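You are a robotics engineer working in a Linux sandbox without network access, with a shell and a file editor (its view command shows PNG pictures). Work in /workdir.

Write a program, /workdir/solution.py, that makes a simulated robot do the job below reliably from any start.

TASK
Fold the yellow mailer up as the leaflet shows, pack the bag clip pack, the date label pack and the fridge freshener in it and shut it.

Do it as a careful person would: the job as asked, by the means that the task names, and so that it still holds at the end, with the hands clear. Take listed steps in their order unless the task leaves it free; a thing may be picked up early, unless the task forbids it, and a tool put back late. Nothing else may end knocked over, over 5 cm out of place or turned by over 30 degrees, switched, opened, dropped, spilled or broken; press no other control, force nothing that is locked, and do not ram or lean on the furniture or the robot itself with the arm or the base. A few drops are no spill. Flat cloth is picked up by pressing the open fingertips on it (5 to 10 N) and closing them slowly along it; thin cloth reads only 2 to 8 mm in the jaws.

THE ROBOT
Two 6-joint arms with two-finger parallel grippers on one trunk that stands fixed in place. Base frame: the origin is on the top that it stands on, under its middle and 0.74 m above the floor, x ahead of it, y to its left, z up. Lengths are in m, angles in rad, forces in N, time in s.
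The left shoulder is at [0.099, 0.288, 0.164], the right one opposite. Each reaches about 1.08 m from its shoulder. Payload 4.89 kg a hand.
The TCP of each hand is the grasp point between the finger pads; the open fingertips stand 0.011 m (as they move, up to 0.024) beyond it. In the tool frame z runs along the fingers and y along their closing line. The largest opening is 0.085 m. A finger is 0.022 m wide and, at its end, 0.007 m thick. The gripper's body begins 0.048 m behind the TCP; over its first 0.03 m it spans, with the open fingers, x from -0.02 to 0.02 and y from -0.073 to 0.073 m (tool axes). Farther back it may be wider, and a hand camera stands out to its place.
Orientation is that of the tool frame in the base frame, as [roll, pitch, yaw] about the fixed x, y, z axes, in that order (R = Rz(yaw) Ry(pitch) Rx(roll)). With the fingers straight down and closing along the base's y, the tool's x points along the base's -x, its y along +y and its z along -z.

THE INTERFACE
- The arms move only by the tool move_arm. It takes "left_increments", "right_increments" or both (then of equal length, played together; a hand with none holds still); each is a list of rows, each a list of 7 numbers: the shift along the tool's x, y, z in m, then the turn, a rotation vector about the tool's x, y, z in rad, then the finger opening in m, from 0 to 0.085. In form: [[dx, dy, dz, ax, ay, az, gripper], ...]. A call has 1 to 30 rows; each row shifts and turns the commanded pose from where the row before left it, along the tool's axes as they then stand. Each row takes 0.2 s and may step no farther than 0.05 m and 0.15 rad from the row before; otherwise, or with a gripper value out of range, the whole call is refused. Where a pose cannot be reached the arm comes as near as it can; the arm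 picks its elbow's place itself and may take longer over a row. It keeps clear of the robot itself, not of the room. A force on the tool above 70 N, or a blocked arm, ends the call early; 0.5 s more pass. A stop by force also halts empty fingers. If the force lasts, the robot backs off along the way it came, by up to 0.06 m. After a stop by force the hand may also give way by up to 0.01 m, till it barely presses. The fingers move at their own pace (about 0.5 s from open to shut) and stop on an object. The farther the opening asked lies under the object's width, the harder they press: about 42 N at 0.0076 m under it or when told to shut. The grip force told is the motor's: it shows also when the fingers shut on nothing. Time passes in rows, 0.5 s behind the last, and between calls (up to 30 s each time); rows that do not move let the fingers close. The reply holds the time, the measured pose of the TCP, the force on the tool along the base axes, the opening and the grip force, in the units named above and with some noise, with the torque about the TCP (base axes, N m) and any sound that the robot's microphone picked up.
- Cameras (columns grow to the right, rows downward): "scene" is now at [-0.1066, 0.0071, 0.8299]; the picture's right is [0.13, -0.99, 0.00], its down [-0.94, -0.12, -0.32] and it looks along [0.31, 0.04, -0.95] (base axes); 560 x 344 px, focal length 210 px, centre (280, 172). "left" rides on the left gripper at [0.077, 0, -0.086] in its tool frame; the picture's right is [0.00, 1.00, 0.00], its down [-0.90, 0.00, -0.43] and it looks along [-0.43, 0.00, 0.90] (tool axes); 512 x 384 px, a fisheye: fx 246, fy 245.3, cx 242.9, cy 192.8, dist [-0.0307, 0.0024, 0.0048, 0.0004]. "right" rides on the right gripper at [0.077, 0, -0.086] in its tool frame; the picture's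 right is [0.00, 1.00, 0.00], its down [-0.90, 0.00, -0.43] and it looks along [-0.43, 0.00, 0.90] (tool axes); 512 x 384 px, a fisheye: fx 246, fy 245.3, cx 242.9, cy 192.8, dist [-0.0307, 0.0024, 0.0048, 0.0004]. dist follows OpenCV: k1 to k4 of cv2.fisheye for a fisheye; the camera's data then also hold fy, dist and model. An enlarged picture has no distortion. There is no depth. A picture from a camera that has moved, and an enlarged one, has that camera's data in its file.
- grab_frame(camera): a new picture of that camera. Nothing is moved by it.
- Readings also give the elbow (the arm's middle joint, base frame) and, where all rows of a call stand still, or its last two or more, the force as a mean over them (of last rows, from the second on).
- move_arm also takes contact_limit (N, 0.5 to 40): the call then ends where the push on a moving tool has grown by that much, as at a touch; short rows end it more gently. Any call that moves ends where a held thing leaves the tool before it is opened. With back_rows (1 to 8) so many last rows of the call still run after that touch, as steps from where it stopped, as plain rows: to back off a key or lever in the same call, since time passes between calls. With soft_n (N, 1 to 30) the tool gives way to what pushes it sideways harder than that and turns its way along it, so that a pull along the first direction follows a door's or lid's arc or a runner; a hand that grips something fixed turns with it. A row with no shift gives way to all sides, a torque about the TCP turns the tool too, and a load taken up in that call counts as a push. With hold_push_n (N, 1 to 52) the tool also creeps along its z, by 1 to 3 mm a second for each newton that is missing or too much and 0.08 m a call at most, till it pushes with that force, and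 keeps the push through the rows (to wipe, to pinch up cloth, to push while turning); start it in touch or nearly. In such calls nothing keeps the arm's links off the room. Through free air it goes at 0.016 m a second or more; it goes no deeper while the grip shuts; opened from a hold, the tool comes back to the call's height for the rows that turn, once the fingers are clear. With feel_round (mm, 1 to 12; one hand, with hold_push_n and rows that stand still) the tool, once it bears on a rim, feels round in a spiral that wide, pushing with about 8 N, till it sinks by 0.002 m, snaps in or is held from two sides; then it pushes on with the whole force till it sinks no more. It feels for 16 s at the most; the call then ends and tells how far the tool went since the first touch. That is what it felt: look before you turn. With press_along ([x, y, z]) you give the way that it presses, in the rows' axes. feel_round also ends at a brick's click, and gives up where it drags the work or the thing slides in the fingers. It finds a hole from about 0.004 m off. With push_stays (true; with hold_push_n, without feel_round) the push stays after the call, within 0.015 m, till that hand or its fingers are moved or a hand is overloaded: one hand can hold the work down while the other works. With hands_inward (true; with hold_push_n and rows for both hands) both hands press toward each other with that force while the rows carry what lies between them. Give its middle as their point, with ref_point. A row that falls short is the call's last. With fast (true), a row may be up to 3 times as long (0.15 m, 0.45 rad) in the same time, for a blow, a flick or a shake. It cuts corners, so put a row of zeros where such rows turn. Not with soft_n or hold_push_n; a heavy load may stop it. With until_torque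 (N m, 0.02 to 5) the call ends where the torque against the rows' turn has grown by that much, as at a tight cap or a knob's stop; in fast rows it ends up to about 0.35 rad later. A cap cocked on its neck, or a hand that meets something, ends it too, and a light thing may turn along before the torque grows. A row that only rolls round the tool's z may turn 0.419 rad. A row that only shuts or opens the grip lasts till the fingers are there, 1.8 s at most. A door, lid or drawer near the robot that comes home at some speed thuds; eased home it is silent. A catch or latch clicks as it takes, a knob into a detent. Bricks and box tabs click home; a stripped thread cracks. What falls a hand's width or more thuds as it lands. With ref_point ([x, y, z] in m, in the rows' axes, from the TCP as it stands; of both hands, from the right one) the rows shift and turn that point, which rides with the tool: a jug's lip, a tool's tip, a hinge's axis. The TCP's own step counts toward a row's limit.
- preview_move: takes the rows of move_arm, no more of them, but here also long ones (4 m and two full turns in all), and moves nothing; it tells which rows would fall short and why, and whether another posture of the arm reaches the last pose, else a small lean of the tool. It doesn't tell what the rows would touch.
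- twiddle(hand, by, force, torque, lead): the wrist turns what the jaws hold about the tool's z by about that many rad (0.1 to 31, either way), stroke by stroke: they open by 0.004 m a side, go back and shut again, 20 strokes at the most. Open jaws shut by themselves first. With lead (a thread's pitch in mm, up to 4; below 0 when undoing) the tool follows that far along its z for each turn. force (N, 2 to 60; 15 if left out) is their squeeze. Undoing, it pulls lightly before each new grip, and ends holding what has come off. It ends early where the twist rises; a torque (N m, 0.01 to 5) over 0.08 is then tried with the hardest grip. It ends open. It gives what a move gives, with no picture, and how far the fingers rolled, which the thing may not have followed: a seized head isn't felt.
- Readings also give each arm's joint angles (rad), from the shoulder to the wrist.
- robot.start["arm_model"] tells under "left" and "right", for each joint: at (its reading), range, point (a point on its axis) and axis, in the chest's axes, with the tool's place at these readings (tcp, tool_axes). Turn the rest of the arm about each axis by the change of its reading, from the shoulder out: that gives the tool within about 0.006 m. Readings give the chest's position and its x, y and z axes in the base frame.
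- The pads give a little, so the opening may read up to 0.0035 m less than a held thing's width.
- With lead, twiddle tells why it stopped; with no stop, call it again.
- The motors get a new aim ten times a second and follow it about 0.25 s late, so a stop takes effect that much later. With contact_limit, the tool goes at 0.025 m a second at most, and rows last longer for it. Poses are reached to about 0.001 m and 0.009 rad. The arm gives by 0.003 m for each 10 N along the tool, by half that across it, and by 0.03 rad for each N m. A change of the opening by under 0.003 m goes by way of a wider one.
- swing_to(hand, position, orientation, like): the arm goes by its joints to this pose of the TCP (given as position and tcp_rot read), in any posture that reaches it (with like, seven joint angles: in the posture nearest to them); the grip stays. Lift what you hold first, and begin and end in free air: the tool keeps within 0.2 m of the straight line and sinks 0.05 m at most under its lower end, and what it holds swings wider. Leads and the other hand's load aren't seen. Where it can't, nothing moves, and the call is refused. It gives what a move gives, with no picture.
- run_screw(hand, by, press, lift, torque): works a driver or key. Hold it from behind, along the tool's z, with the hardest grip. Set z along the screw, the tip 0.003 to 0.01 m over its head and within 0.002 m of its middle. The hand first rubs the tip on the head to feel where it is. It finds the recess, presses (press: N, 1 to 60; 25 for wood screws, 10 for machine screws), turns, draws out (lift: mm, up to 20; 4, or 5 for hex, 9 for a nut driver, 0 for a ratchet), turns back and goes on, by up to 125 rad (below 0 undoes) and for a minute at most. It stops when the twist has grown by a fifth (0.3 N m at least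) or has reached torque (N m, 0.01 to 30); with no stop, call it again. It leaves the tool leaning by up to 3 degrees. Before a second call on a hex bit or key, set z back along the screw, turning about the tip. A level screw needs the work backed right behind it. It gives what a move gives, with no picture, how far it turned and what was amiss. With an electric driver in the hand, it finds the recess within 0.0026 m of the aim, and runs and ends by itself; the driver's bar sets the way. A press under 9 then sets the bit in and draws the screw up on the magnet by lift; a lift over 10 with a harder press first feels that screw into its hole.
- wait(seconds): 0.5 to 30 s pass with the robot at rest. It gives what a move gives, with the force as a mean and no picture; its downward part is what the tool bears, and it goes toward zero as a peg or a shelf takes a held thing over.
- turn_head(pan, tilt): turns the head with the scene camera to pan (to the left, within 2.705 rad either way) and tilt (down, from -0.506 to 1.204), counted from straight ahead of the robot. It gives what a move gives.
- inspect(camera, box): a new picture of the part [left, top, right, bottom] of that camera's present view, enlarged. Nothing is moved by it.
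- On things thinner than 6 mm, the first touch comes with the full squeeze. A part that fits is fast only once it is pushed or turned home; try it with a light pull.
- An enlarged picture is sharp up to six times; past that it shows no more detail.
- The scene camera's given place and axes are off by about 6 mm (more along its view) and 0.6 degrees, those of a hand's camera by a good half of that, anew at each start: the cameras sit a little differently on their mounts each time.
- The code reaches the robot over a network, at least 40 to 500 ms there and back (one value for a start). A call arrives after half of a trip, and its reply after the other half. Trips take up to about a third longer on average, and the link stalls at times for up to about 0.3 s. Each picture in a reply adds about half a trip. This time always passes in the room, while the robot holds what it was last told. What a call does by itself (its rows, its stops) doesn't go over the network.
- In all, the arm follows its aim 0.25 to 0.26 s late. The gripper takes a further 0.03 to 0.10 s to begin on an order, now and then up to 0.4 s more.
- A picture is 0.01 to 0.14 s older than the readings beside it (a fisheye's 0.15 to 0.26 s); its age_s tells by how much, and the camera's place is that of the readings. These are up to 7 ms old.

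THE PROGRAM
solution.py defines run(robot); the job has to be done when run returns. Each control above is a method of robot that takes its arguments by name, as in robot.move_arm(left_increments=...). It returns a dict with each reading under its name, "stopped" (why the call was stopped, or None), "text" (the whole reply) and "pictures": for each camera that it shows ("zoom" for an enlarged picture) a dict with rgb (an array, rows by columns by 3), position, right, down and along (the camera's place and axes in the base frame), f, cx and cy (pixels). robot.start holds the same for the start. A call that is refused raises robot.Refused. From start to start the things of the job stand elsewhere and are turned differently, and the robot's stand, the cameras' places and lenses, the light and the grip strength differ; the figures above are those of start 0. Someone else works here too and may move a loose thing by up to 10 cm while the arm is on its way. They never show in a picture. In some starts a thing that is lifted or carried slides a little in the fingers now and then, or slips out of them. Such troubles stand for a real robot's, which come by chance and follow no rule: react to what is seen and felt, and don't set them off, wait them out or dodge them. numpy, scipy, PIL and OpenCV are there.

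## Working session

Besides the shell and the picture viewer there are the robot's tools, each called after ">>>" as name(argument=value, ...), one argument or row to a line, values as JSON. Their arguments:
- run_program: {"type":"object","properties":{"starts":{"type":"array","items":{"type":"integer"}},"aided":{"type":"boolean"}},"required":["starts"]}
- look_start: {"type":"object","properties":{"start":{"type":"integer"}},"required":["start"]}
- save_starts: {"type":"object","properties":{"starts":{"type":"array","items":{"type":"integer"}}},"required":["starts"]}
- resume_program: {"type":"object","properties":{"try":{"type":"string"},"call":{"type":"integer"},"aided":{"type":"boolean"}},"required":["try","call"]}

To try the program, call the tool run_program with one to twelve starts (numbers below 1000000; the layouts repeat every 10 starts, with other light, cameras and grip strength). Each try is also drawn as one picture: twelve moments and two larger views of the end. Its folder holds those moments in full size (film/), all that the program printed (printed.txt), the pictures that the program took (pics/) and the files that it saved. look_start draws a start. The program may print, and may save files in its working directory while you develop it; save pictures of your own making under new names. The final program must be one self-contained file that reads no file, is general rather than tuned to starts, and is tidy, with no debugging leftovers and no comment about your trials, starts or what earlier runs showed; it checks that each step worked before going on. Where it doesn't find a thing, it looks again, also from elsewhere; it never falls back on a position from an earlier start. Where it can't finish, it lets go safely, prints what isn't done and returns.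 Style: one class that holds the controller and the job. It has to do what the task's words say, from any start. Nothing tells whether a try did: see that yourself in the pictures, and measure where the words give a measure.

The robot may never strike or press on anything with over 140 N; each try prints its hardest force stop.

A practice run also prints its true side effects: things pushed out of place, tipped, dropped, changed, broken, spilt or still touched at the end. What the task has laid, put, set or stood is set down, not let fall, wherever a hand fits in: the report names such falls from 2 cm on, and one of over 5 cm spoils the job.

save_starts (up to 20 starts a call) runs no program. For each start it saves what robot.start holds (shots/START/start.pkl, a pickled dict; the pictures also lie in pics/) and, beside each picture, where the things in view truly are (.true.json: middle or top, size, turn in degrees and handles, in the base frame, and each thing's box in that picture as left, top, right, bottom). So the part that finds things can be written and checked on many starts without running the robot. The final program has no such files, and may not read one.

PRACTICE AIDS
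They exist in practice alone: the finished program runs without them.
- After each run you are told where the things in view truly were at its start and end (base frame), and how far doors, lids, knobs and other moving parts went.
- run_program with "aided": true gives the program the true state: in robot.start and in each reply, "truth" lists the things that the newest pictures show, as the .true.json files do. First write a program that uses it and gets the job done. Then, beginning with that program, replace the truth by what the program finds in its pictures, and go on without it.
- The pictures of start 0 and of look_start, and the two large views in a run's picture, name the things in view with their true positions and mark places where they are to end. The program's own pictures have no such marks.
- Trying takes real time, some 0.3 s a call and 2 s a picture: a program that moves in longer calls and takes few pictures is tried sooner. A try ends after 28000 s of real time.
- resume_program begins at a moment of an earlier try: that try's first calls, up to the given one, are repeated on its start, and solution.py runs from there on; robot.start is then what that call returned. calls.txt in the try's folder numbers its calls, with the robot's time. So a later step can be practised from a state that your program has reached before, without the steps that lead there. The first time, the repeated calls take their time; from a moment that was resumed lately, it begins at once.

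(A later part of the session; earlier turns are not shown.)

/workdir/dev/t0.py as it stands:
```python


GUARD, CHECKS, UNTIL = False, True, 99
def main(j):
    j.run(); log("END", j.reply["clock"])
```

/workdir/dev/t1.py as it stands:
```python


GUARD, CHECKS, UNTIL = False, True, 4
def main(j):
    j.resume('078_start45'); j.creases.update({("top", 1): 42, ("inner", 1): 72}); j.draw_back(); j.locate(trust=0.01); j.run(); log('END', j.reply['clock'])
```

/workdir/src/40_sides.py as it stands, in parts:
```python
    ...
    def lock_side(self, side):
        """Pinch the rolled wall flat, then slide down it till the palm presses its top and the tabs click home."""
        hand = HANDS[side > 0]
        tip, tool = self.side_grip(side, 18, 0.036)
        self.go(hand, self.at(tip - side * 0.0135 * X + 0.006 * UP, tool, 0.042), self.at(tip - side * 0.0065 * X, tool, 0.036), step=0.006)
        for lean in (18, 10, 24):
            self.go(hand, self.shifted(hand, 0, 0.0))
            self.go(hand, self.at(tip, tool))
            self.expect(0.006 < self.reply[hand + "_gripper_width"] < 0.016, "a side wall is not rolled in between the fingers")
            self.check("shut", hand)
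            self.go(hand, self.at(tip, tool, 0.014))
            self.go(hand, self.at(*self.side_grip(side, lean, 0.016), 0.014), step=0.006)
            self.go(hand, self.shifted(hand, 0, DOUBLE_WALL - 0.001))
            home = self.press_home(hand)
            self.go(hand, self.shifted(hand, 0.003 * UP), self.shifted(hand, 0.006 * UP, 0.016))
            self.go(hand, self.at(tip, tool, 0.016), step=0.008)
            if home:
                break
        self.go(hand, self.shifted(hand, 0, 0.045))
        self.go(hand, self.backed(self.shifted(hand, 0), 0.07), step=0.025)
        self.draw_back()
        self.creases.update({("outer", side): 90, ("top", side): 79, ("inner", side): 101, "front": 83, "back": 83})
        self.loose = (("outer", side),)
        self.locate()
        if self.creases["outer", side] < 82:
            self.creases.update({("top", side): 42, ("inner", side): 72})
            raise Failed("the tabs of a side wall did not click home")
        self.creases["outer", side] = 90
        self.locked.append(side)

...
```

```bash
cd /workdir && cat src/20_packs.py src/50_lid.py
```

```text
    # ---- Taking up and setting down a pack ----

    @staticmethod
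    def grasp_pose(name, place, style, base=0.0):
        """The hand round a pack that lies at this place and height. style: camera's end, lean along and across."""
        end, along, across = style
        tool = turn(UP, place[2]) @ turn(X, across) @ leaning(X, along, end * X)
        width = PACKS[name][1]
        low = 0.003 + PAD[0] * abs(np.sin(np.radians(along))) + width / 2 * abs(np.sin(np.radians(across)))
        return np.array([place[0], place[1], base + low]) + tips_short(width) * tool[:, 2], tool, width + 0.022

    @staticmethod
    def backed(pose, distance):
        return pose[0] - distance * pose[1][:, 2], pose[1], pose[2]

    def rest_poses(self, hand):
        """Where a hand can wait; the first is the usual one."""
        side = 1 if hand == "left" else -1
        spots = ((0.36, 0.40, 0.38), (0.20, 0.78, 0.45), (-0.05, 0.80, 0.45), (0.35, 0.05, 0.42), (0.10, 0.10, 0.42))
        return [(np.array([x, side * y, z]), axes(-UP, unit((0.06 - x, side * (0.42 - y), 0))), self.opening[hand])
                for x, y, z in spots]

    def room_at(self, hand, poses):
        """The room on these poses with the other hand waiting at the best place, and that place."""
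        best = (-1.0, None)
        for wait in self.rest_poses(OTHER[hand]):
            room = self.room_for(hand, poses, self.arm(OTHER[hand], wait))
            if room > best[0]:
                best = (room, wait)
            if room > 0.012:
                break
        return best

    def grasp_room(self, hand, name, place, style):
        pose = self.grasp_pose(name, place, style)
        others = [pack_points(*pack) for pack in self.packs.items() if pack[0] != name]
        room, wait = self.room_at(hand, [pose, self.backed(pose, 0.06)])
        if others and room > -1:
            room = min(room, point_gap(self.arm(hand, pose), np.concatenate(others)))
        return room, wait

    def holds(self, hand, name):
        return abs(self.reply[hand + "_gripper_width"] + 0.001 - PACKS[name][1]) < 0.005

    def take(self, hand, name, style):
        """Pick a pack up from the table. Returns whether the hand has it."""
        place = self.packs[name]
        self.make_way(hand, self.grasp_room(hand, name, place, style)[1])
        self.travel(hand, self.backed(self.grasp_pose(name, place, style), 0.06))
        if not self.look_at_pack(hand, name) or np.abs((self.packs[name] - place) / (0.02, 0.02, 20)).max() > 1:
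            return False
        pose = self.grasp_pose(name, self.packs[name], style)
        self.go(hand, self.backed(pose, 0.035), self.backed(pose, 0.024), step=0.02)
        if self.move({hand: [pose]}, contact_limit=8) and self.measured(hand)[0][2] > pose[0][2] + 0.005:
            self.go(hand, self.backed(pose, 0.06))
            return False
        self.go(hand, self.shifted(hand, 0, PACKS[name][1] - 0.008))
        if self.holds(hand, name):
            self.carried = hand
            self.move({hand: [self.shifted(hand, 0.045 * UP)]}, step=0.015)
        if self.holds(hand, name):
            self.taken = (name, self.packs.pop(name), pose)
            return True
        self.carried = None
        self.go(hand, self.shifted(hand, 0, pose[2]))
        self.go(hand, self.backed(pose, 0.06))
        return False

    def set_down(self, hand, name, pose, spread=0.022, rise=0.05):
        """Lower the pack in the hand till it lies at this pose, let go and draw back."""
        tip, tool, squeeze = pose[0], pose[1], self.opening[hand]
        self.move({hand: [(tip + 0.022 * UP, tool, squeeze)] * 2}, step=0.012)
        if self.holds(hand, name):
            self.move({hand: [(tip - 0.008 * UP, tool, squeeze)]}, step=0.003, contact_limit=4)
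        done = self.holds(hand, name) and abs(self.measured(hand)[0][2] - tip[2]) < 0.0075
        self.carried = None
        self.go(hand, self.shifted(hand, 0, PACKS[name][1] + spread))
        self.move({hand: [self.shifted(hand, rise * UP)]}, step=0.02)
        return done

    def put_back(self, hand):
        name, place, pose = self.taken
        if self.carry(hand, name, pose[0] + 0.045 * UP, pose[1]) and self.set_down(hand, name, pose):
            self.packs[name] = place

    def detour(self, hand, spot):
        """How awkward a spot is for a hand: across the middle, or where it found no way before."""
        across = spot[1] if hand == "right" else -spot[1]
        return max(0, 3.5 * across + 0.2) + 0.4 * sum(own == hand and np.linalg.norm((tip - spot)[:2]) < 0.1 for own, tip in self.dead_ends)

    def grasps(self, name, place, leans=(0,), least=0.008):
        """Each (hand, style) that can take a pack at this place, the roomiest and most upright first."""
        if nearest(pack_points(name, place), BASES) < 0.145:
            return []
        found = []
        for hand in [hand for hand in HANDS if self.detour(hand, place) < 1]:
            for style in [(end, along, 0) for end in (1, -1) for along in leans]:
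                room = self.grasp_room(hand, name, place, style)[0]
                if room > least:
                    worth = min(room, 0.025) - 0.0003 * abs(style[1]) - 0.03 * self.detour(hand, place)
                    found.append((worth, hand, style))
        return [grasp[1:] for grasp in sorted(found, reverse=True)]

    def free_spots(self, name):
        """Spots on the table that are clear of the other packs and the fixed things, the nearest first."""
        near, far, right, left = self.table
        taken = np.concatenate([pack_points(*pack) for pack in self.packs.items() if pack[0] != name] + [self.room])
        spots = [np.array([x, y, 0]) for x in np.arange(near + 0.06, far - 0.06, 0.025) for y in np.arange(right + 0.08, left - 0.08, 0.025)]
        spots = [spot for spot in spots if nearest(spot[None], taken) > 0.10 and np.hypot(max(0, spot[0]), spot[1]) > 0.125
                 and nearest(spot[None], BASES) > 0.19]
        return sorted(spots, key=lambda spot: np.linalg.norm(spot[:2] - self.packs[name][:2]))

    def parking(self, name, keep_free):
        """A hand, a grasp and a place for putting a pack aside, or None."""
        spots = [spot for spot in self.free_spots(name) if nearest(spot[None], keep_free) > 0.08]
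        for hand, style in self.grasps(name, self.packs[name], (0, 15, -15, 30, -30)):
            waiting = self.arm(OTHER[hand], self.grasp_room(hand, name, self.packs[name], style)[1])
            for spot in sorted(spots, key=lambda spot: np.linalg.norm((spot - self.packs[name])[:2]) + 0.3 * self.detour(hand, spot)):
                for goal in [spot + (0, 0, angle) for angle in range(0, 360, 45)]:
                    if all(self.room_for(hand, [self.grasp_pose(name, goal, way, height)], waiting) > 0.015
                           for way in (style, (style[0], 0, 0)) for height in (0, 0.05)):
                        return hand, style, goal
        return None

    def drag_pack(self, name, keep_free):
        """With a fingertip on it, slide a pack that no hand gets round to a spot where one does."""
        place, height = self.packs[name], PACKS[name][2]
        points = pack_points(name, place)
        lying = np.concatenate([pack_points(*pack) for pack in self.packs.items() if pack[0] != name] + [self.mailer_points(), self.room])

        def cost(spot):
            way = np.concatenate([points + (spot - place) * (share, share, 0) for share in np.linspace(0.15, 1, 10)])
            blocked = nearest(way, lying) < 0.009 or nearest(way, BASES) < min(0.1, nearest(points, BASES)) or nearest(way, MAST[0][:1]) < 0.06
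            return np.linalg.norm((spot - place)[:2]) + blocked + 0.15 * (nearest(way[-len(points):], keep_free) < 0.03)

        for spot in sorted(self.free_spots(name)[:120], key=cost):
            goal = np.array([spot[0], spot[1], place[2]])
            if np.linalg.norm((goal - place)[:2]) < 0.03 or not self.grasps(name, goal, least=0.015):
                continue
            for lean in (8, 22, 40):
                options = []
                for hand in [min(HANDS, key=lambda hand: self.detour(hand, place))]:
                    for toward in range(0, 360, 45):
                        for camera in (toward + 90, toward - 90, toward + 180):
                            tool = leaning(heading(toward), lean, heading(camera))
                            top = height + sum(half * abs(tool[2, i]) for i, half in enumerate(PAD))
                            poses = [(np.array([at[0], at[1], top + rise]), tool, 0.0) for at, rise in ((place, 0.04), (place, 0), (goal, 0), (goal, 0.04))]
                            options.append((*self.room_at(hand, poses), hand, poses))
                room, wait, hand, poses = max(options, key=lambda option: option[0])
                if room > 0.012:
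                    self.make_way(hand, wait)
                    self.travel(hand, poses[0])
                    if self.look_at_pack(hand, name) and np.linalg.norm((self.packs[name] - place)[:2]) < 0.02:
                        self.press(hand, (poses[1][0] + (self.packs[name] - place) * (1, 1, 0), *poses[1][1:]), 9)
                        self.move({hand: [self.shifted(hand, (goal - self.packs[name]) * (1, 1, 0))] * 2}, step=0.012)
                        self.release(hand, 0.05)
                        self.packs[name] = goal
                        if self.look_at_pack(hand, name):
                            return
                    self.find_packs()
                    return
        raise Failed(f"no hand can get at the {name}")

    def put_aside(self, keep_free):
        """Move the packs that lie where the blank has to go."""
        for _ in range(10):
            if len(self.packs) + len(self.packed) < len(PACKS):
                self.find_packs()
            in_the_way = [name for name, place in self.packs.items() if nearest(pack_points(name, place), keep_free) < 0.015]
            if not in_the_way:
                return
            plans = [(name, self.parking(name, keep_free)) for name in in_the_way]
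            name, plan = min(plans, key=lambda each: each[1] is None)
            if plan is None:
                self.drag_pack(name, keep_free)
                continue
            hand, style, goal = plan
            if self.take(hand, name, style):
                pose = self.grasp_pose(name, goal, style)
                if self.carry(hand, name, pose[0] + 0.045 * UP, pose[1]) and self.set_down(hand, name, pose):
                    self.packs[name] = goal
                    continue
            self.find_packs()
        raise Failed("the packs could not be put out of the blank's way")

    def carry(self, hand, name, tip, tool):
        """Take the pack in the hand to a pose. Returns whether the hand still has it."""
        try:
            self.travel(hand, (tip, tool, self.opening[hand]))
        except Failed:
            if self.holds(hand, name):
                raise
        if not self.holds(hand, name):
            self.carried = None
        return bool(self.carried)

    # ---- Sliding the flat blank ----

    def blank_route(self):
        """A way for the blank to the place for its first folds that keeps clear of the fixed things."""
        ways = []
        for laps in (-360, 0, 360):
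            goal = FOR_WALLS + (0, 0, laps)
            for middle in (None, (0.21, 0.06), (0.21, -0.02), (0.21, 0.12)):
                between = [] if middle is None else [np.array([*middle, self.place[2]]), np.array([*middle, goal[2]])]
                route = route_between(self.place, *between, goal)
                swept = np.concatenate([placed(FLAT_POINTS, place) for place in route[1::2]])
                low = self.room[self.room[:, 2] < 0.03]
                cost = len(route) + 3000 * max(0, 0.03 - nearest(low, swept) if len(low) else 0)
                cost += 15 * sum(nearest(pack_points(*pack), swept) < 0.015 for pack in self.packs.items())
                ways.append((cost, route))
        return min(ways, key=lambda way: way[0])[1]

    def stroke(self, route):
        """The poses of both hands, far apart on the blank, that take it as far as possible along its route."""
        near, far = self.table[:2]
        spots = [np.array([side * x, y, 0]) for side in (1, -1) for x, y in
                 ((0.218, 0), (0.14, 0), (0.124, -0.088), (0.124, 0.088), (0.122, 0.19), (0.06, -0.093), (0.05, 0.272),
                  (0.06, 0.093), (0.06, 0))]
        marks = [*range(0, len(route) - 1, 3), len(route) - 1]
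        reaches = {hand: [] for hand in HANDS}
        for hand in HANDS:
            away = self.arm(OTHER[hand], self.rest_poses(OTHER[hand])[2])
            for spot, tool in [(spot, leaning(heading(side), lean, -X)) for spot in spots for lean, side in ((25, 15), (22, 50), (22, -20))]:
                path, arms = [(placed(spot, place) + np.abs(tool[2, :2]) @ PAD * UP, tool, 0.0) for place in route], []
                for pose in [path[index] for index in marks]:
                    if not near + 0.02 < pose[0][0] < far - 0.02 or self.room_for(hand, [pose], away) < 0.008:
                        break
                    arms.append(self.arm(hand, pose))
                reaches[hand].append((path, arms))
        best = (0, None)
        for (left, left_arms), (right, right_arms) in [(a, b) for a in reaches["left"] for b in reaches["right"]]:
            apart, count = min(0.34, np.linalg.norm(left[0][0] - right[0][0])), 0
            if apart < 0.19 or left[0][0][1] < right[0][0][1] - 0.05:
                continue
            for index, one, two in zip(marks, left_arms, right_arms):
                if (capsule_gaps(one, two) - OTHER_MARGIN).min() < 0.015:
                    break
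                count = index + 1
            worth = (count + 3) * apart ** 2 - 0.01 * (left[0][0][2] + right[0][0][2]) / PAD[0]
            if count > 1 and worth > best[0]:
                best = (worth, {"left": left[:count], "right": right[:count]})
        if best[1] is None:
            raise Failed("the hands find no hold on the blank to slide it")
        return best[1]

    def slide_blank(self):
        """With a fingertip of each hand pressed on it, slide and turn the blank to the place for its first folds."""
        for _ in range(14):
            off = self.place - FOR_WALLS
            if np.hypot(*off[:2]) < 0.008 and abs((off[2] + 180) % 360 - 180) < 3:
                return
            route = self.blank_route()
            self.put_aside(np.concatenate([WORK_AREA] + [placed(FLAT_POINTS, place) for place in (*route[::2], FOR_WALLS)]))
            paths = self.stroke(route[:20])

            def level(pose, height):
                return pose[0] + height * UP, pose[1], 0.0

            self.approach({hand: level(paths[hand][0], 0.035) for hand in HANDS})
            self.confirm()
            self.go_both({hand: [level(paths[hand][0], z) for z in (0.015, 0.006, 0.002, -0.001, -0.003)] for hand in HANDS})
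            depth = {hand: -0.003 - np.clip((16 - self.force(hand)[2]) / STIFFNESS, -0.002, 0.004) for hand in HANDS}
            self.move({hand: [level(pose, depth[hand]) for pose in paths[hand][:1] + paths[hand] + paths[hand][-1:]] for hand in HANDS})
            behind = sum(np.linalg.norm([pose[0] - self.measured(hand)[0] for pose in paths[hand]], axis=1) for hand in HANDS)
            self.place = route[np.argmin(behind)].copy()
            self.go_both({hand: [self.shifted(hand, 0.01 * UP), self.shifted(hand, 0.06 * UP)] for hand in HANDS})
            self.locate()
        raise Failed("the blank could not be slid to where both hands reach it")

    # ---- Packing ----

    def bring_to_middle(self):
        self.bring_to(FOR_LID - (max(0, 0.615 - self.walls[1]), 0, 0), 0.02)

    def in_mailer(self, hand, name, top):
        """Whether the camera of a hand above the mailer shows this pack in it."""
        inside = placed(grid(np.linspace(-0.085, 0.085, 35), np.linspace(-0.05, 0.05, 21), [top]), self.place)
        return (kinds_at(self.view(hand), inside) == PACK_COLOURS[name]).mean() > 0.02

    def pack_in(self, name):
        """Lay a pack in the middle of the box, on those that lie there."""
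        self.bring_to_middle()
        height = CARD + sum(PACKS[other][2] for other in self.packed)
        if name not in self.packs:
            self.find_packs()
        if not self.grasps(name, self.packs[name]):
            self.put_aside(pack_points(name, self.packs[name]))
        options = self.grasps(name, self.packs[name])
        self.expect(options, f"no hand gets round the {name}")
        hand, style = options[0]
        if not self.take(hand, name, style):
            self.find_packs()
            raise Failed(f"the {name} was not taken up")

        def pose_in_box():
            middle = self.at(0.005 * Y, np.eye(3))[0]
            turns = (-90 * style[0],) if PACKS[name][0] < 0.09 else (0, 180)
            return max((self.grasp_pose(name, (*middle[:2], self.place[2] + angle), style, height) for angle in turns),
                       key=lambda pose: self.room_at(hand, [pose])[0])

        for _ in range(3):
            pose, before = pose_in_box(), self.place
            self.make_way(hand, self.room_at(hand, [pose, self.backed(pose, 0.1)])[1])
            self.expect(self.carry(hand, name, pose[0] + (0.10 - height) * UP, pose[1]), f"the {name} has slipped out")
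            found = self.fit_place(self.mailer_views())
            self.place = found.place if found.share > 0.45 else before
            if np.abs((self.place - before) / (0.006, 0.006, 4)).max() < 1:
                break
        laid = self.set_down(hand, name, pose, 0.012, 0.11 - height)
        self.expect(laid or self.in_mailer(hand, name, height + PACKS[name][2]), f"the {name} is not in the mailer")
        self.packed.append(name)

    # ---- Shutting ----

    def hold_rim(self, side, lean=20):
        tool = leaning(side * X, lean, side * X)
        return self.at(np.array([side * 0.1075, -0.014, 0.075]) + tips_short(0.05) * tool[:, 2], tool, 0.05)

    def fold_wing(self, side):
        hand = HANDS[side > 0]
        path = [self.at(*pose) for pose in wing_path(side, self.creases, 165)]
        self.hold_and_approach(OTHER[hand], self.hold_rim(-side), self.backed(path[0], 0.05))
        self.loose = ("lid", ("wing", side))
        self.go(hand, *path, path[-1], step=0.014)
        self.check("wing", hand)
        self.go(hand, *path[-3:11:-2], self.backed(path[12], 0.06), step=0.02)
        self.creases["wing", side] = 90
        self.locate()
        self.expect(self.creases["wing", side] > 83, "a wing of the lid does not stay in")

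    def fold_flap(self):
        path = [self.at(*pose) for pose in flap_path(self.creases, X)]
        self.hold_and_approach("right", self.hold_rim(1), self.backed((*path[0][:2], 0.06), 0.06), 18)
        self.loose = ("flap",)
        self.go("left", (*path[0][:2], 0.06), (*path[0][:2], 0.04), step=0.02)
        self.squeeze("left", CARD)
        self.go("left", *path[1:], path[-1], step=0.01)
        self.check("flap", "left")
        self.go("left", *path[-2:7:-1])
        self.go("left", self.shifted("left", 0, 0.05))
        self.go("left", self.backed(self.shifted("left", 0), 0.06))
        self.creases["flap"] = 52
        self.locate()
        self.expect(self.creases["flap"] > 40, "the tuck flap does not stay bent")

    def lower_lid(self):
        path = [self.at(*pose) for pose in closing_path(self.creases, -X)]
        self.hold_and_approach("right", self.hold_rim(1), self.backed(path[0], 0.04), 18)
        self.loose = ("lid", "flap")
        self.go("left", *path, path[-1], step=0.01)
        self.check("closing", "left")
        self.go("left", self.shifted("left", 0.02 * UP), self.shifted("left", 0.10 * UP), step=0.005)
        self.release("right", 0.1)
        self.creases.update(back=90, lid=90, flap=88)
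        self.locate()

    def press_lid(self):
        """Push a lid home that has come up a little, with its flap still inside."""
        tool, rises = leaning(-X, 10, -X), np.linspace(lid_rise(self.creases) + 12, -2, 20)
        path = [self.on_top(outer_face(with_rise(self.creases, rise), "lid", 0, FLAP - 0.02)[0], tool) for rise in rises]
        self.make_way("left")
        self.travel("left", self.backed(path[0], 0.04))
        self.loose = ("lid", "flap")
        self.go("left", *path, path[-1], step=0.01)
        self.go("left", self.shifted("left", 0.02 * UP), self.shifted("left", 0.10 * UP), step=0.005)
        self.creases.update(back=90, lid=90, flap=88)
        self.locate()

    def open_lid(self):
        """Push a half shut lid open again by the edge of its flap."""
        tool, start, path = leaning(Y, 5, -X), lid_rise(self.creases), []
        for rise in np.linspace(start, 135, 18):
            shape = with_rise({**self.creases, "flap": np.interp(rise, (start, 135), (self.creases["flap"], 100))}, rise)
            path.append(self.at(outer_face(shape, "flap", 0, FLAP_END)[0] - 0.014 * Y + 0.022 * tool[:, 2], tool))
        first = (path[0][0] - 0.01 * turn(UP, self.place[2]) @ Y, *path[0][1:])
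        self.hold_and_approach("right", self.hold_rim(1), self.backed(first, 0.06))
        self.loose = ("lid", "flap")
        self.go("left", first, *path, path[-1], step=0.015)
        self.check("opened", "left")
        self.go("left", *path[-2:3:-1], self.backed(path[4], 0.09))
        self.creases.update(back=85, lid=5, flap=58)
        self.locate(trust=0.02)
        self.expect(lid_rise(self.creases) > 75, "the lid does not stay open")

    def shut(self):
        """Wings and tuck flap bent, then the lid lowered with them inside."""
        def tucked():
            return lid_rise(self.creases) < 30 and self.creases["flap"] > 75

        self.locate()
        if not tucked():
            if lid_rise(self.creases) < 75:
                self.open_lid()
            self.bring_to_middle()
            for side in (1, -1):
                if self.creases["wing", side] < 83:
                    self.fold_wing(side)
            if self.creases["flap"] < 40:
                self.fold_flap()
            self.lower_lid()
        if tucked() and lid_rise(self.creases) > 9:
            self.press_lid()
        self.expect(tucked() and lid_rise(self.creases) < 11, "the lid does not stay shut")
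```

```bash
cd /workdir && sed -i 's/self.expect(0.006 < self.reply\[hand + "_gripper_width"\] < 0.016/self.expect(0.006 < self.reply[hand + "_gripper_width"] < 0.02/' src/40_sides.py && grep -n "0.006 < self.reply" src/40_sides.py; cp dev/t0.py dev/t1.py && sh dev/mk.sh && cat dev/dr.sh && (time G="FAIL\|RETRY\|NOWAY\|END" timeout 560 sh dev/dr.sh 0 1 2 3 4 5 6 7 8 9) 2>&1 | tail -40
```

```text
175:            self.expect(0.006 < self.reply[hand + "_gripper_width"] < 0.02, "a side wall is not rolled in between the fingers")
cd /workdir; export OMP_NUM_THREADS=1 OPENBLAS_NUM_THREADS=1
echo $* | tr ' ' '\n' | xargs -P2 -I{} sh -c 'python3 dev/dry.py {} > /tmp/o{}.txt 2>&1'
for s in $*; do echo == $s; grep -h "${G:-STROKE\|FAIL\|RETRY\|PARK}" /tmp/d$s/log.txt | cut -c1-220; grep -v ^FAIL /tmp/o$s.txt | tail -4 | cut -c1-220; done
  note RETRY a side wall is not rolled in between the fingers ['side_wall', 'lock_side', '<lambda>', 'expect']
  note RETRY a side wall is not rolled in between the fingers ['side_wall', 'lock_side', '<lambda>', 'expect']
  note RETRY a side wall is not rolled in between the fingers ['side_wall', 'lock_side', '<lambda>', 'expect']
END 732.6
  tight 648.2 ['send', 'release'] (np.float64(0.002), 'other', 'left')
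  tight 696.8 ['send', 'release'] (np.float64(0.002), 'other', 'left')
Not done: the first side wall, bending the lid back, the second side wall, packing the date label pack, packing the fridge freshener, packing the bag clip pack, shutting the lid (a side wall is not rolled in between the 
clock 732.6 calls 295 cpu 78.3 [  0.275   0.145 -90.   ] {'frid': array([  -0.013,   -0.657, -106.   ]), 'date': array([-0.08,  0.16,  0.  ]), 'bag ': array([ 0.47,  0.36, 45.  ])}
== 8
  note RETRY a side wall is not rolled in between the fingers ['side_wall', 'lock_side', '<lambda>', 'expect']
  note RETRY a side wall is not rolled in between the fingers ['side_wall', 'lock_side', '<lambda>', 'expect']
  note RETRY a side wall is not rolled in between the fingers ['side_wall', 'lock_side', '<lambda>', 'expect']
  note RETRY a side wall is not rolled in between the fingers ['side_wall', 'lock_side', '<lambda>', 'expect']
  note RETRY a side wall is not rolled in between the fingers ['side_wall', 'lock_side', '<lambda>', 'expect']
  note RETRY a side wall is not rolled in between the fingers ['side_wall', 'lock_side', '<lambda>', 'expect']
  note RETRY a side wall is not rolled in between the fingers ['side_wall', 'lock_side', '<lambda>', 'expect']
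  note RETRY a side wall is not rolled in between the fingers ['side_wall', 'lock_side', '<lambda>', 'expect']
END 715.4
  tight 632.8 ['send', 'release'] (np.float64(0.002), 'other', 'left')
  tight 676.0 ['send', 'release'] (np.float64(0.002), 'other', 'left')
Not done: the first side wall, bending the lid back, the second side wall, packing the date label pack, packing the fridge freshener, packing the bag clip pack, shutting the lid (a side wall is not rolled in between the 
clock 715.4 calls 290 cpu 77.0 [  0.275   0.145 -90.   ] {'frid': array([  0.196,  -0.426, 176.   ]), 'bag ': array([-0.04 ,  0.135,  0.   ]), 'date': array([ 0.41,  0.41, 90.  ])}
== 9
  note RETRY a side wall is not rolled in between the fingers ['side_wall', 'lock_side', '<lambda>', 'expect']
  note RETRY a side wall is not rolled in between the fingers ['side_wall', 'lock_side', '<lambda>', 'expect']
  note RETRY a side wall is not rolled in between the fingers ['side_wall', 'lock_side', '<lambda>', 'expect']
  note RETRY a side wall is not rolled in between the fingers ['side_wall', 'lock_side', '<lambda>', 'expect']
  note RETRY a side wall is not rolled in between the fingers ['side_wall', 'lock_side', '<lambda>', 'expect']
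  note RETRY a side wall is not rolled in between the fingers ['side_wall', 'lock_side', '<lambda>', 'expect']
  note RETRY a side wall is not rolled in between the fingers ['side_wall', 'lock_side', '<lambda>', 'expect']
  note RETRY a side wall is not rolled in between the fingers ['side_wall', 'lock_side', '<lambda>', 'expect']
END 733.8
  tight 654.2 ['send', 'release'] (np.float64(0.002), 'other', 'right')
  tight 697.4 ['send', 'release'] (np.float64(0.002), 'other', 'right')
Not done: the first side wall, bending the lid back, the second side wall, packing the date label pack, packing the fridge freshener, packing the bag clip pack, shutting the lid (a side wall is not rolled in between the 
clock 733.8 calls 299 cpu 34.8 [  0.275   0.145 -90.   ] {'frid': array([  0.183,  -0.369, -88.   ]), 'date': array([ -0.145,   0.225, 135.   ]), 'bag ': array([ -0.22 ,   0.375, 270.   ])}

real	4m32.424s
user	8m20.415s
sys	0m0.765s
```

```bash
cd /workdir && cat dev/dry.py; for s in 0 1 2 3 4 5 6 7 8 9; do echo == $s; grep -h "RETRY\|NOWAY" /tmp/d$s/log.txt | grep -v "not rolled" | cut -c1-200; done
```

```text
"""kinematic dry run: python3 dev/dry.py START"""
import os,sys,pickle
os.environ['START']=sys.argv[1]; os.makedirs('/tmp/d'+sys.argv[1],exist_ok=True); os.chdir('/tmp/d'+sys.argv[1])
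exec(open('/workdir/solution.py').read())
class Fake:
    def __init__(s):
        s.start=pickle.load(open('/workdir/shots/%d/start.pkl'%(START%10),'rb')); s.now=dict(s.start); s.job=None; s.calls=0
    def move_arm(s,**k):
        n=dict(s.now); n['stopped']=None; n['text']=''; s.calls+=1; worst=(9,)
        count=0
        for h in HANDS:
            rows=k.get(h+'_increments')
            if not rows: continue
            p=np.array(n[h+'_position']); R=Rotation.from_euler('xyz',n[h+'_tcp_rot']).as_matrix(); count=len(rows)
            for r in rows:
                assert np.linalg.norm(r[:3])<=0.05 and np.linalg.norm(r[3:6])<=0.15,r
                p=p+R@r[:3]; R=R@Rotation.from_rotvec(r[3:6]).as_matrix(); q=joints_for(h,p+TIP*R[:,2],R)
                assert q is not None
                if len([1 for x in HANDS if k.get(x+'_increments')])==1:
                    c=s.job.clearances(s.job.real(h),q,r[6],s.job.arm(OTHER[s.job.real(h)]))[:6]
                    worst=min(worst,(round(c.min(),3),'lim self mast other room wall'.split()[c.argmin()],h))
            n[h+'_position']=p; n[h+'_tcp_rot']=Rotation.from_matrix(R).as_euler('xyz'); n[h+'_joint angles']=np.insert(q,2,0); n[h+'_gripper_width']=r[6]
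            n[h+'_wrist_force']=[0,0,0]
        if worst[0]<0.005: print('  tight',n['clock'],[f.name for f in __import__('traceback').extract_stack()[::-1] if f.name not in ('move','go','go_both','follow','move_arm')][:2],worst)
        n['clock']=round(n['clock']+0.2*count+0.8,2); s.now=n; return n
    def grab_frame(s,**k): return {}
    class Refused(Exception): pass
Dev.holds=lambda s,h,n: True
def press(s,h,pose,newtons=26): s.go(h,pose); s.reply[h+'_wrist_force']=[0,0,newtons]
Dev.press=press
Dev.bear_down=Dev.lean_on=Dev.confirm=Dev.check=Dev.find_packs=lambda s,*a: None
Dev.take_aim=lambda s,h: None
Dev.save=lambda s: None
Dev.look_at_pack=lambda s,*a: True
def locate(s,trust=0): s.loose=()
Dev.locate=locate
def squeeze(s,h,t): s.go(h,s.shifted(h,0,0.0)); s.reply[h+'_gripper_width']=t; s.clicks+=0
Dev.squeeze=squeeze
_ex=MailerJob.expect
Dev.expect=staticmethod(lambda c,t: None if 'click' in t or 'agree' in t else _ex(c,t))
Dev.view=Dev.close_up=lambda s,*a: None
Dev.mailer_views=lambda s: []
Dev.fit=lambda s,*a: SimpleNamespace(place=s.place,share=1,mounts=s.mounts)
edges_found=lambda *a: np.ones(1)
Dev.calibrate=MailerJob.calibrate
def survey(s):
    s.go_both({hand: [s.shifted(hand, (-0.04, 0, 0.40 - s.aim[hand][0][2]))] for hand in HANDS}); s.look_around=lambda: []
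    s.seed(); g=s.lookouts()
    for _ in range(int(os.environ.get('LOOKS',2))): next(g)
Dev.survey=survey
_sd=MailerJob.set_down
Dev.set_down=lambda s,*a: _sd(s,*a) or True
_i=Dev.__init__
def init(s,robot): _i(s,robot); robot.job=s
Dev.__init__=init
F=Fake(); t=time.time()
try: run(F)
finally: print('clock',F.now['clock'],'calls',F.calls,'cpu %.1f'%(time.time()-t),F.job.place,{k[:4]:v for k,v in F.job.packs.items()})
== 0
== 1
== 2
== 3
== 4
== 5
== 6
== 7
== 8
== 9
```

```bash
cd /workdir && sed -i "s/if 'click' in t or 'agree' in t/if 'click' in t or 'agree' in t or 'rolled' in t/" dev/dry.py && (time G="FAIL\|RETRY\|NOWAY\|END" timeout 560 sh dev/dr.sh 0 2 5 7 8 9) 2>&1 | cut -c1-150 | tail -40
```

```text
== 0
END 954.4
  tight 332.0 ['send', 'release'] (np.float64(0.002), 'other', 'right')
The mailer is folded, packed and shut.
clock 954.4 calls 475 cpu 27.5 [  0.235   0.    -90.   ] {}
== 2
END 992.4
  tight 374.4 ['send', 'release'] (np.float64(0.002), 'other', 'right')
The mailer is folded, packed and shut.
clock 992.4 calls 489 cpu 40.5 [  0.235   0.    -90.   ] {}
== 5
END 977.0
  tight 341.4 ['send', 'release'] (np.float64(0.002), 'other', 'left')
The mailer is folded, packed and shut.
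clock 977.0 calls 473 cpu 23.8 [  0.235   0.    -90.   ] {}
== 7
END 988.4
  tight 966.8 ['send', 'lower_lid'] (np.float64(-0.002), 'mast', 'left')
  tight 972.2 ['send', 'lower_lid'] (np.float64(0.001), 'mast', 'left')
The mailer is folded, packed and shut.
clock 988.4 calls 487 cpu 22.9 [  0.205   0.    -90.   ] {}
== 8
END 971.0
  tight 341.2 ['send', 'release'] (np.float64(0.002), 'other', 'left')
The mailer is folded, packed and shut.
clock 971.0 calls 479 cpu 25.0 [  0.235   0.    -90.   ] {}
== 9
END 1022.2
  tight 373.0 ['send', 'release'] (np.float64(0.002), 'other', 'right')
The mailer is folded, packed and shut.
clock 1022.2 calls 493 cpu 33.5 [  0.235   0.    -90.   ] {}

real	1m38.637s
user	2m47.091s
sys	0m0.462s
```

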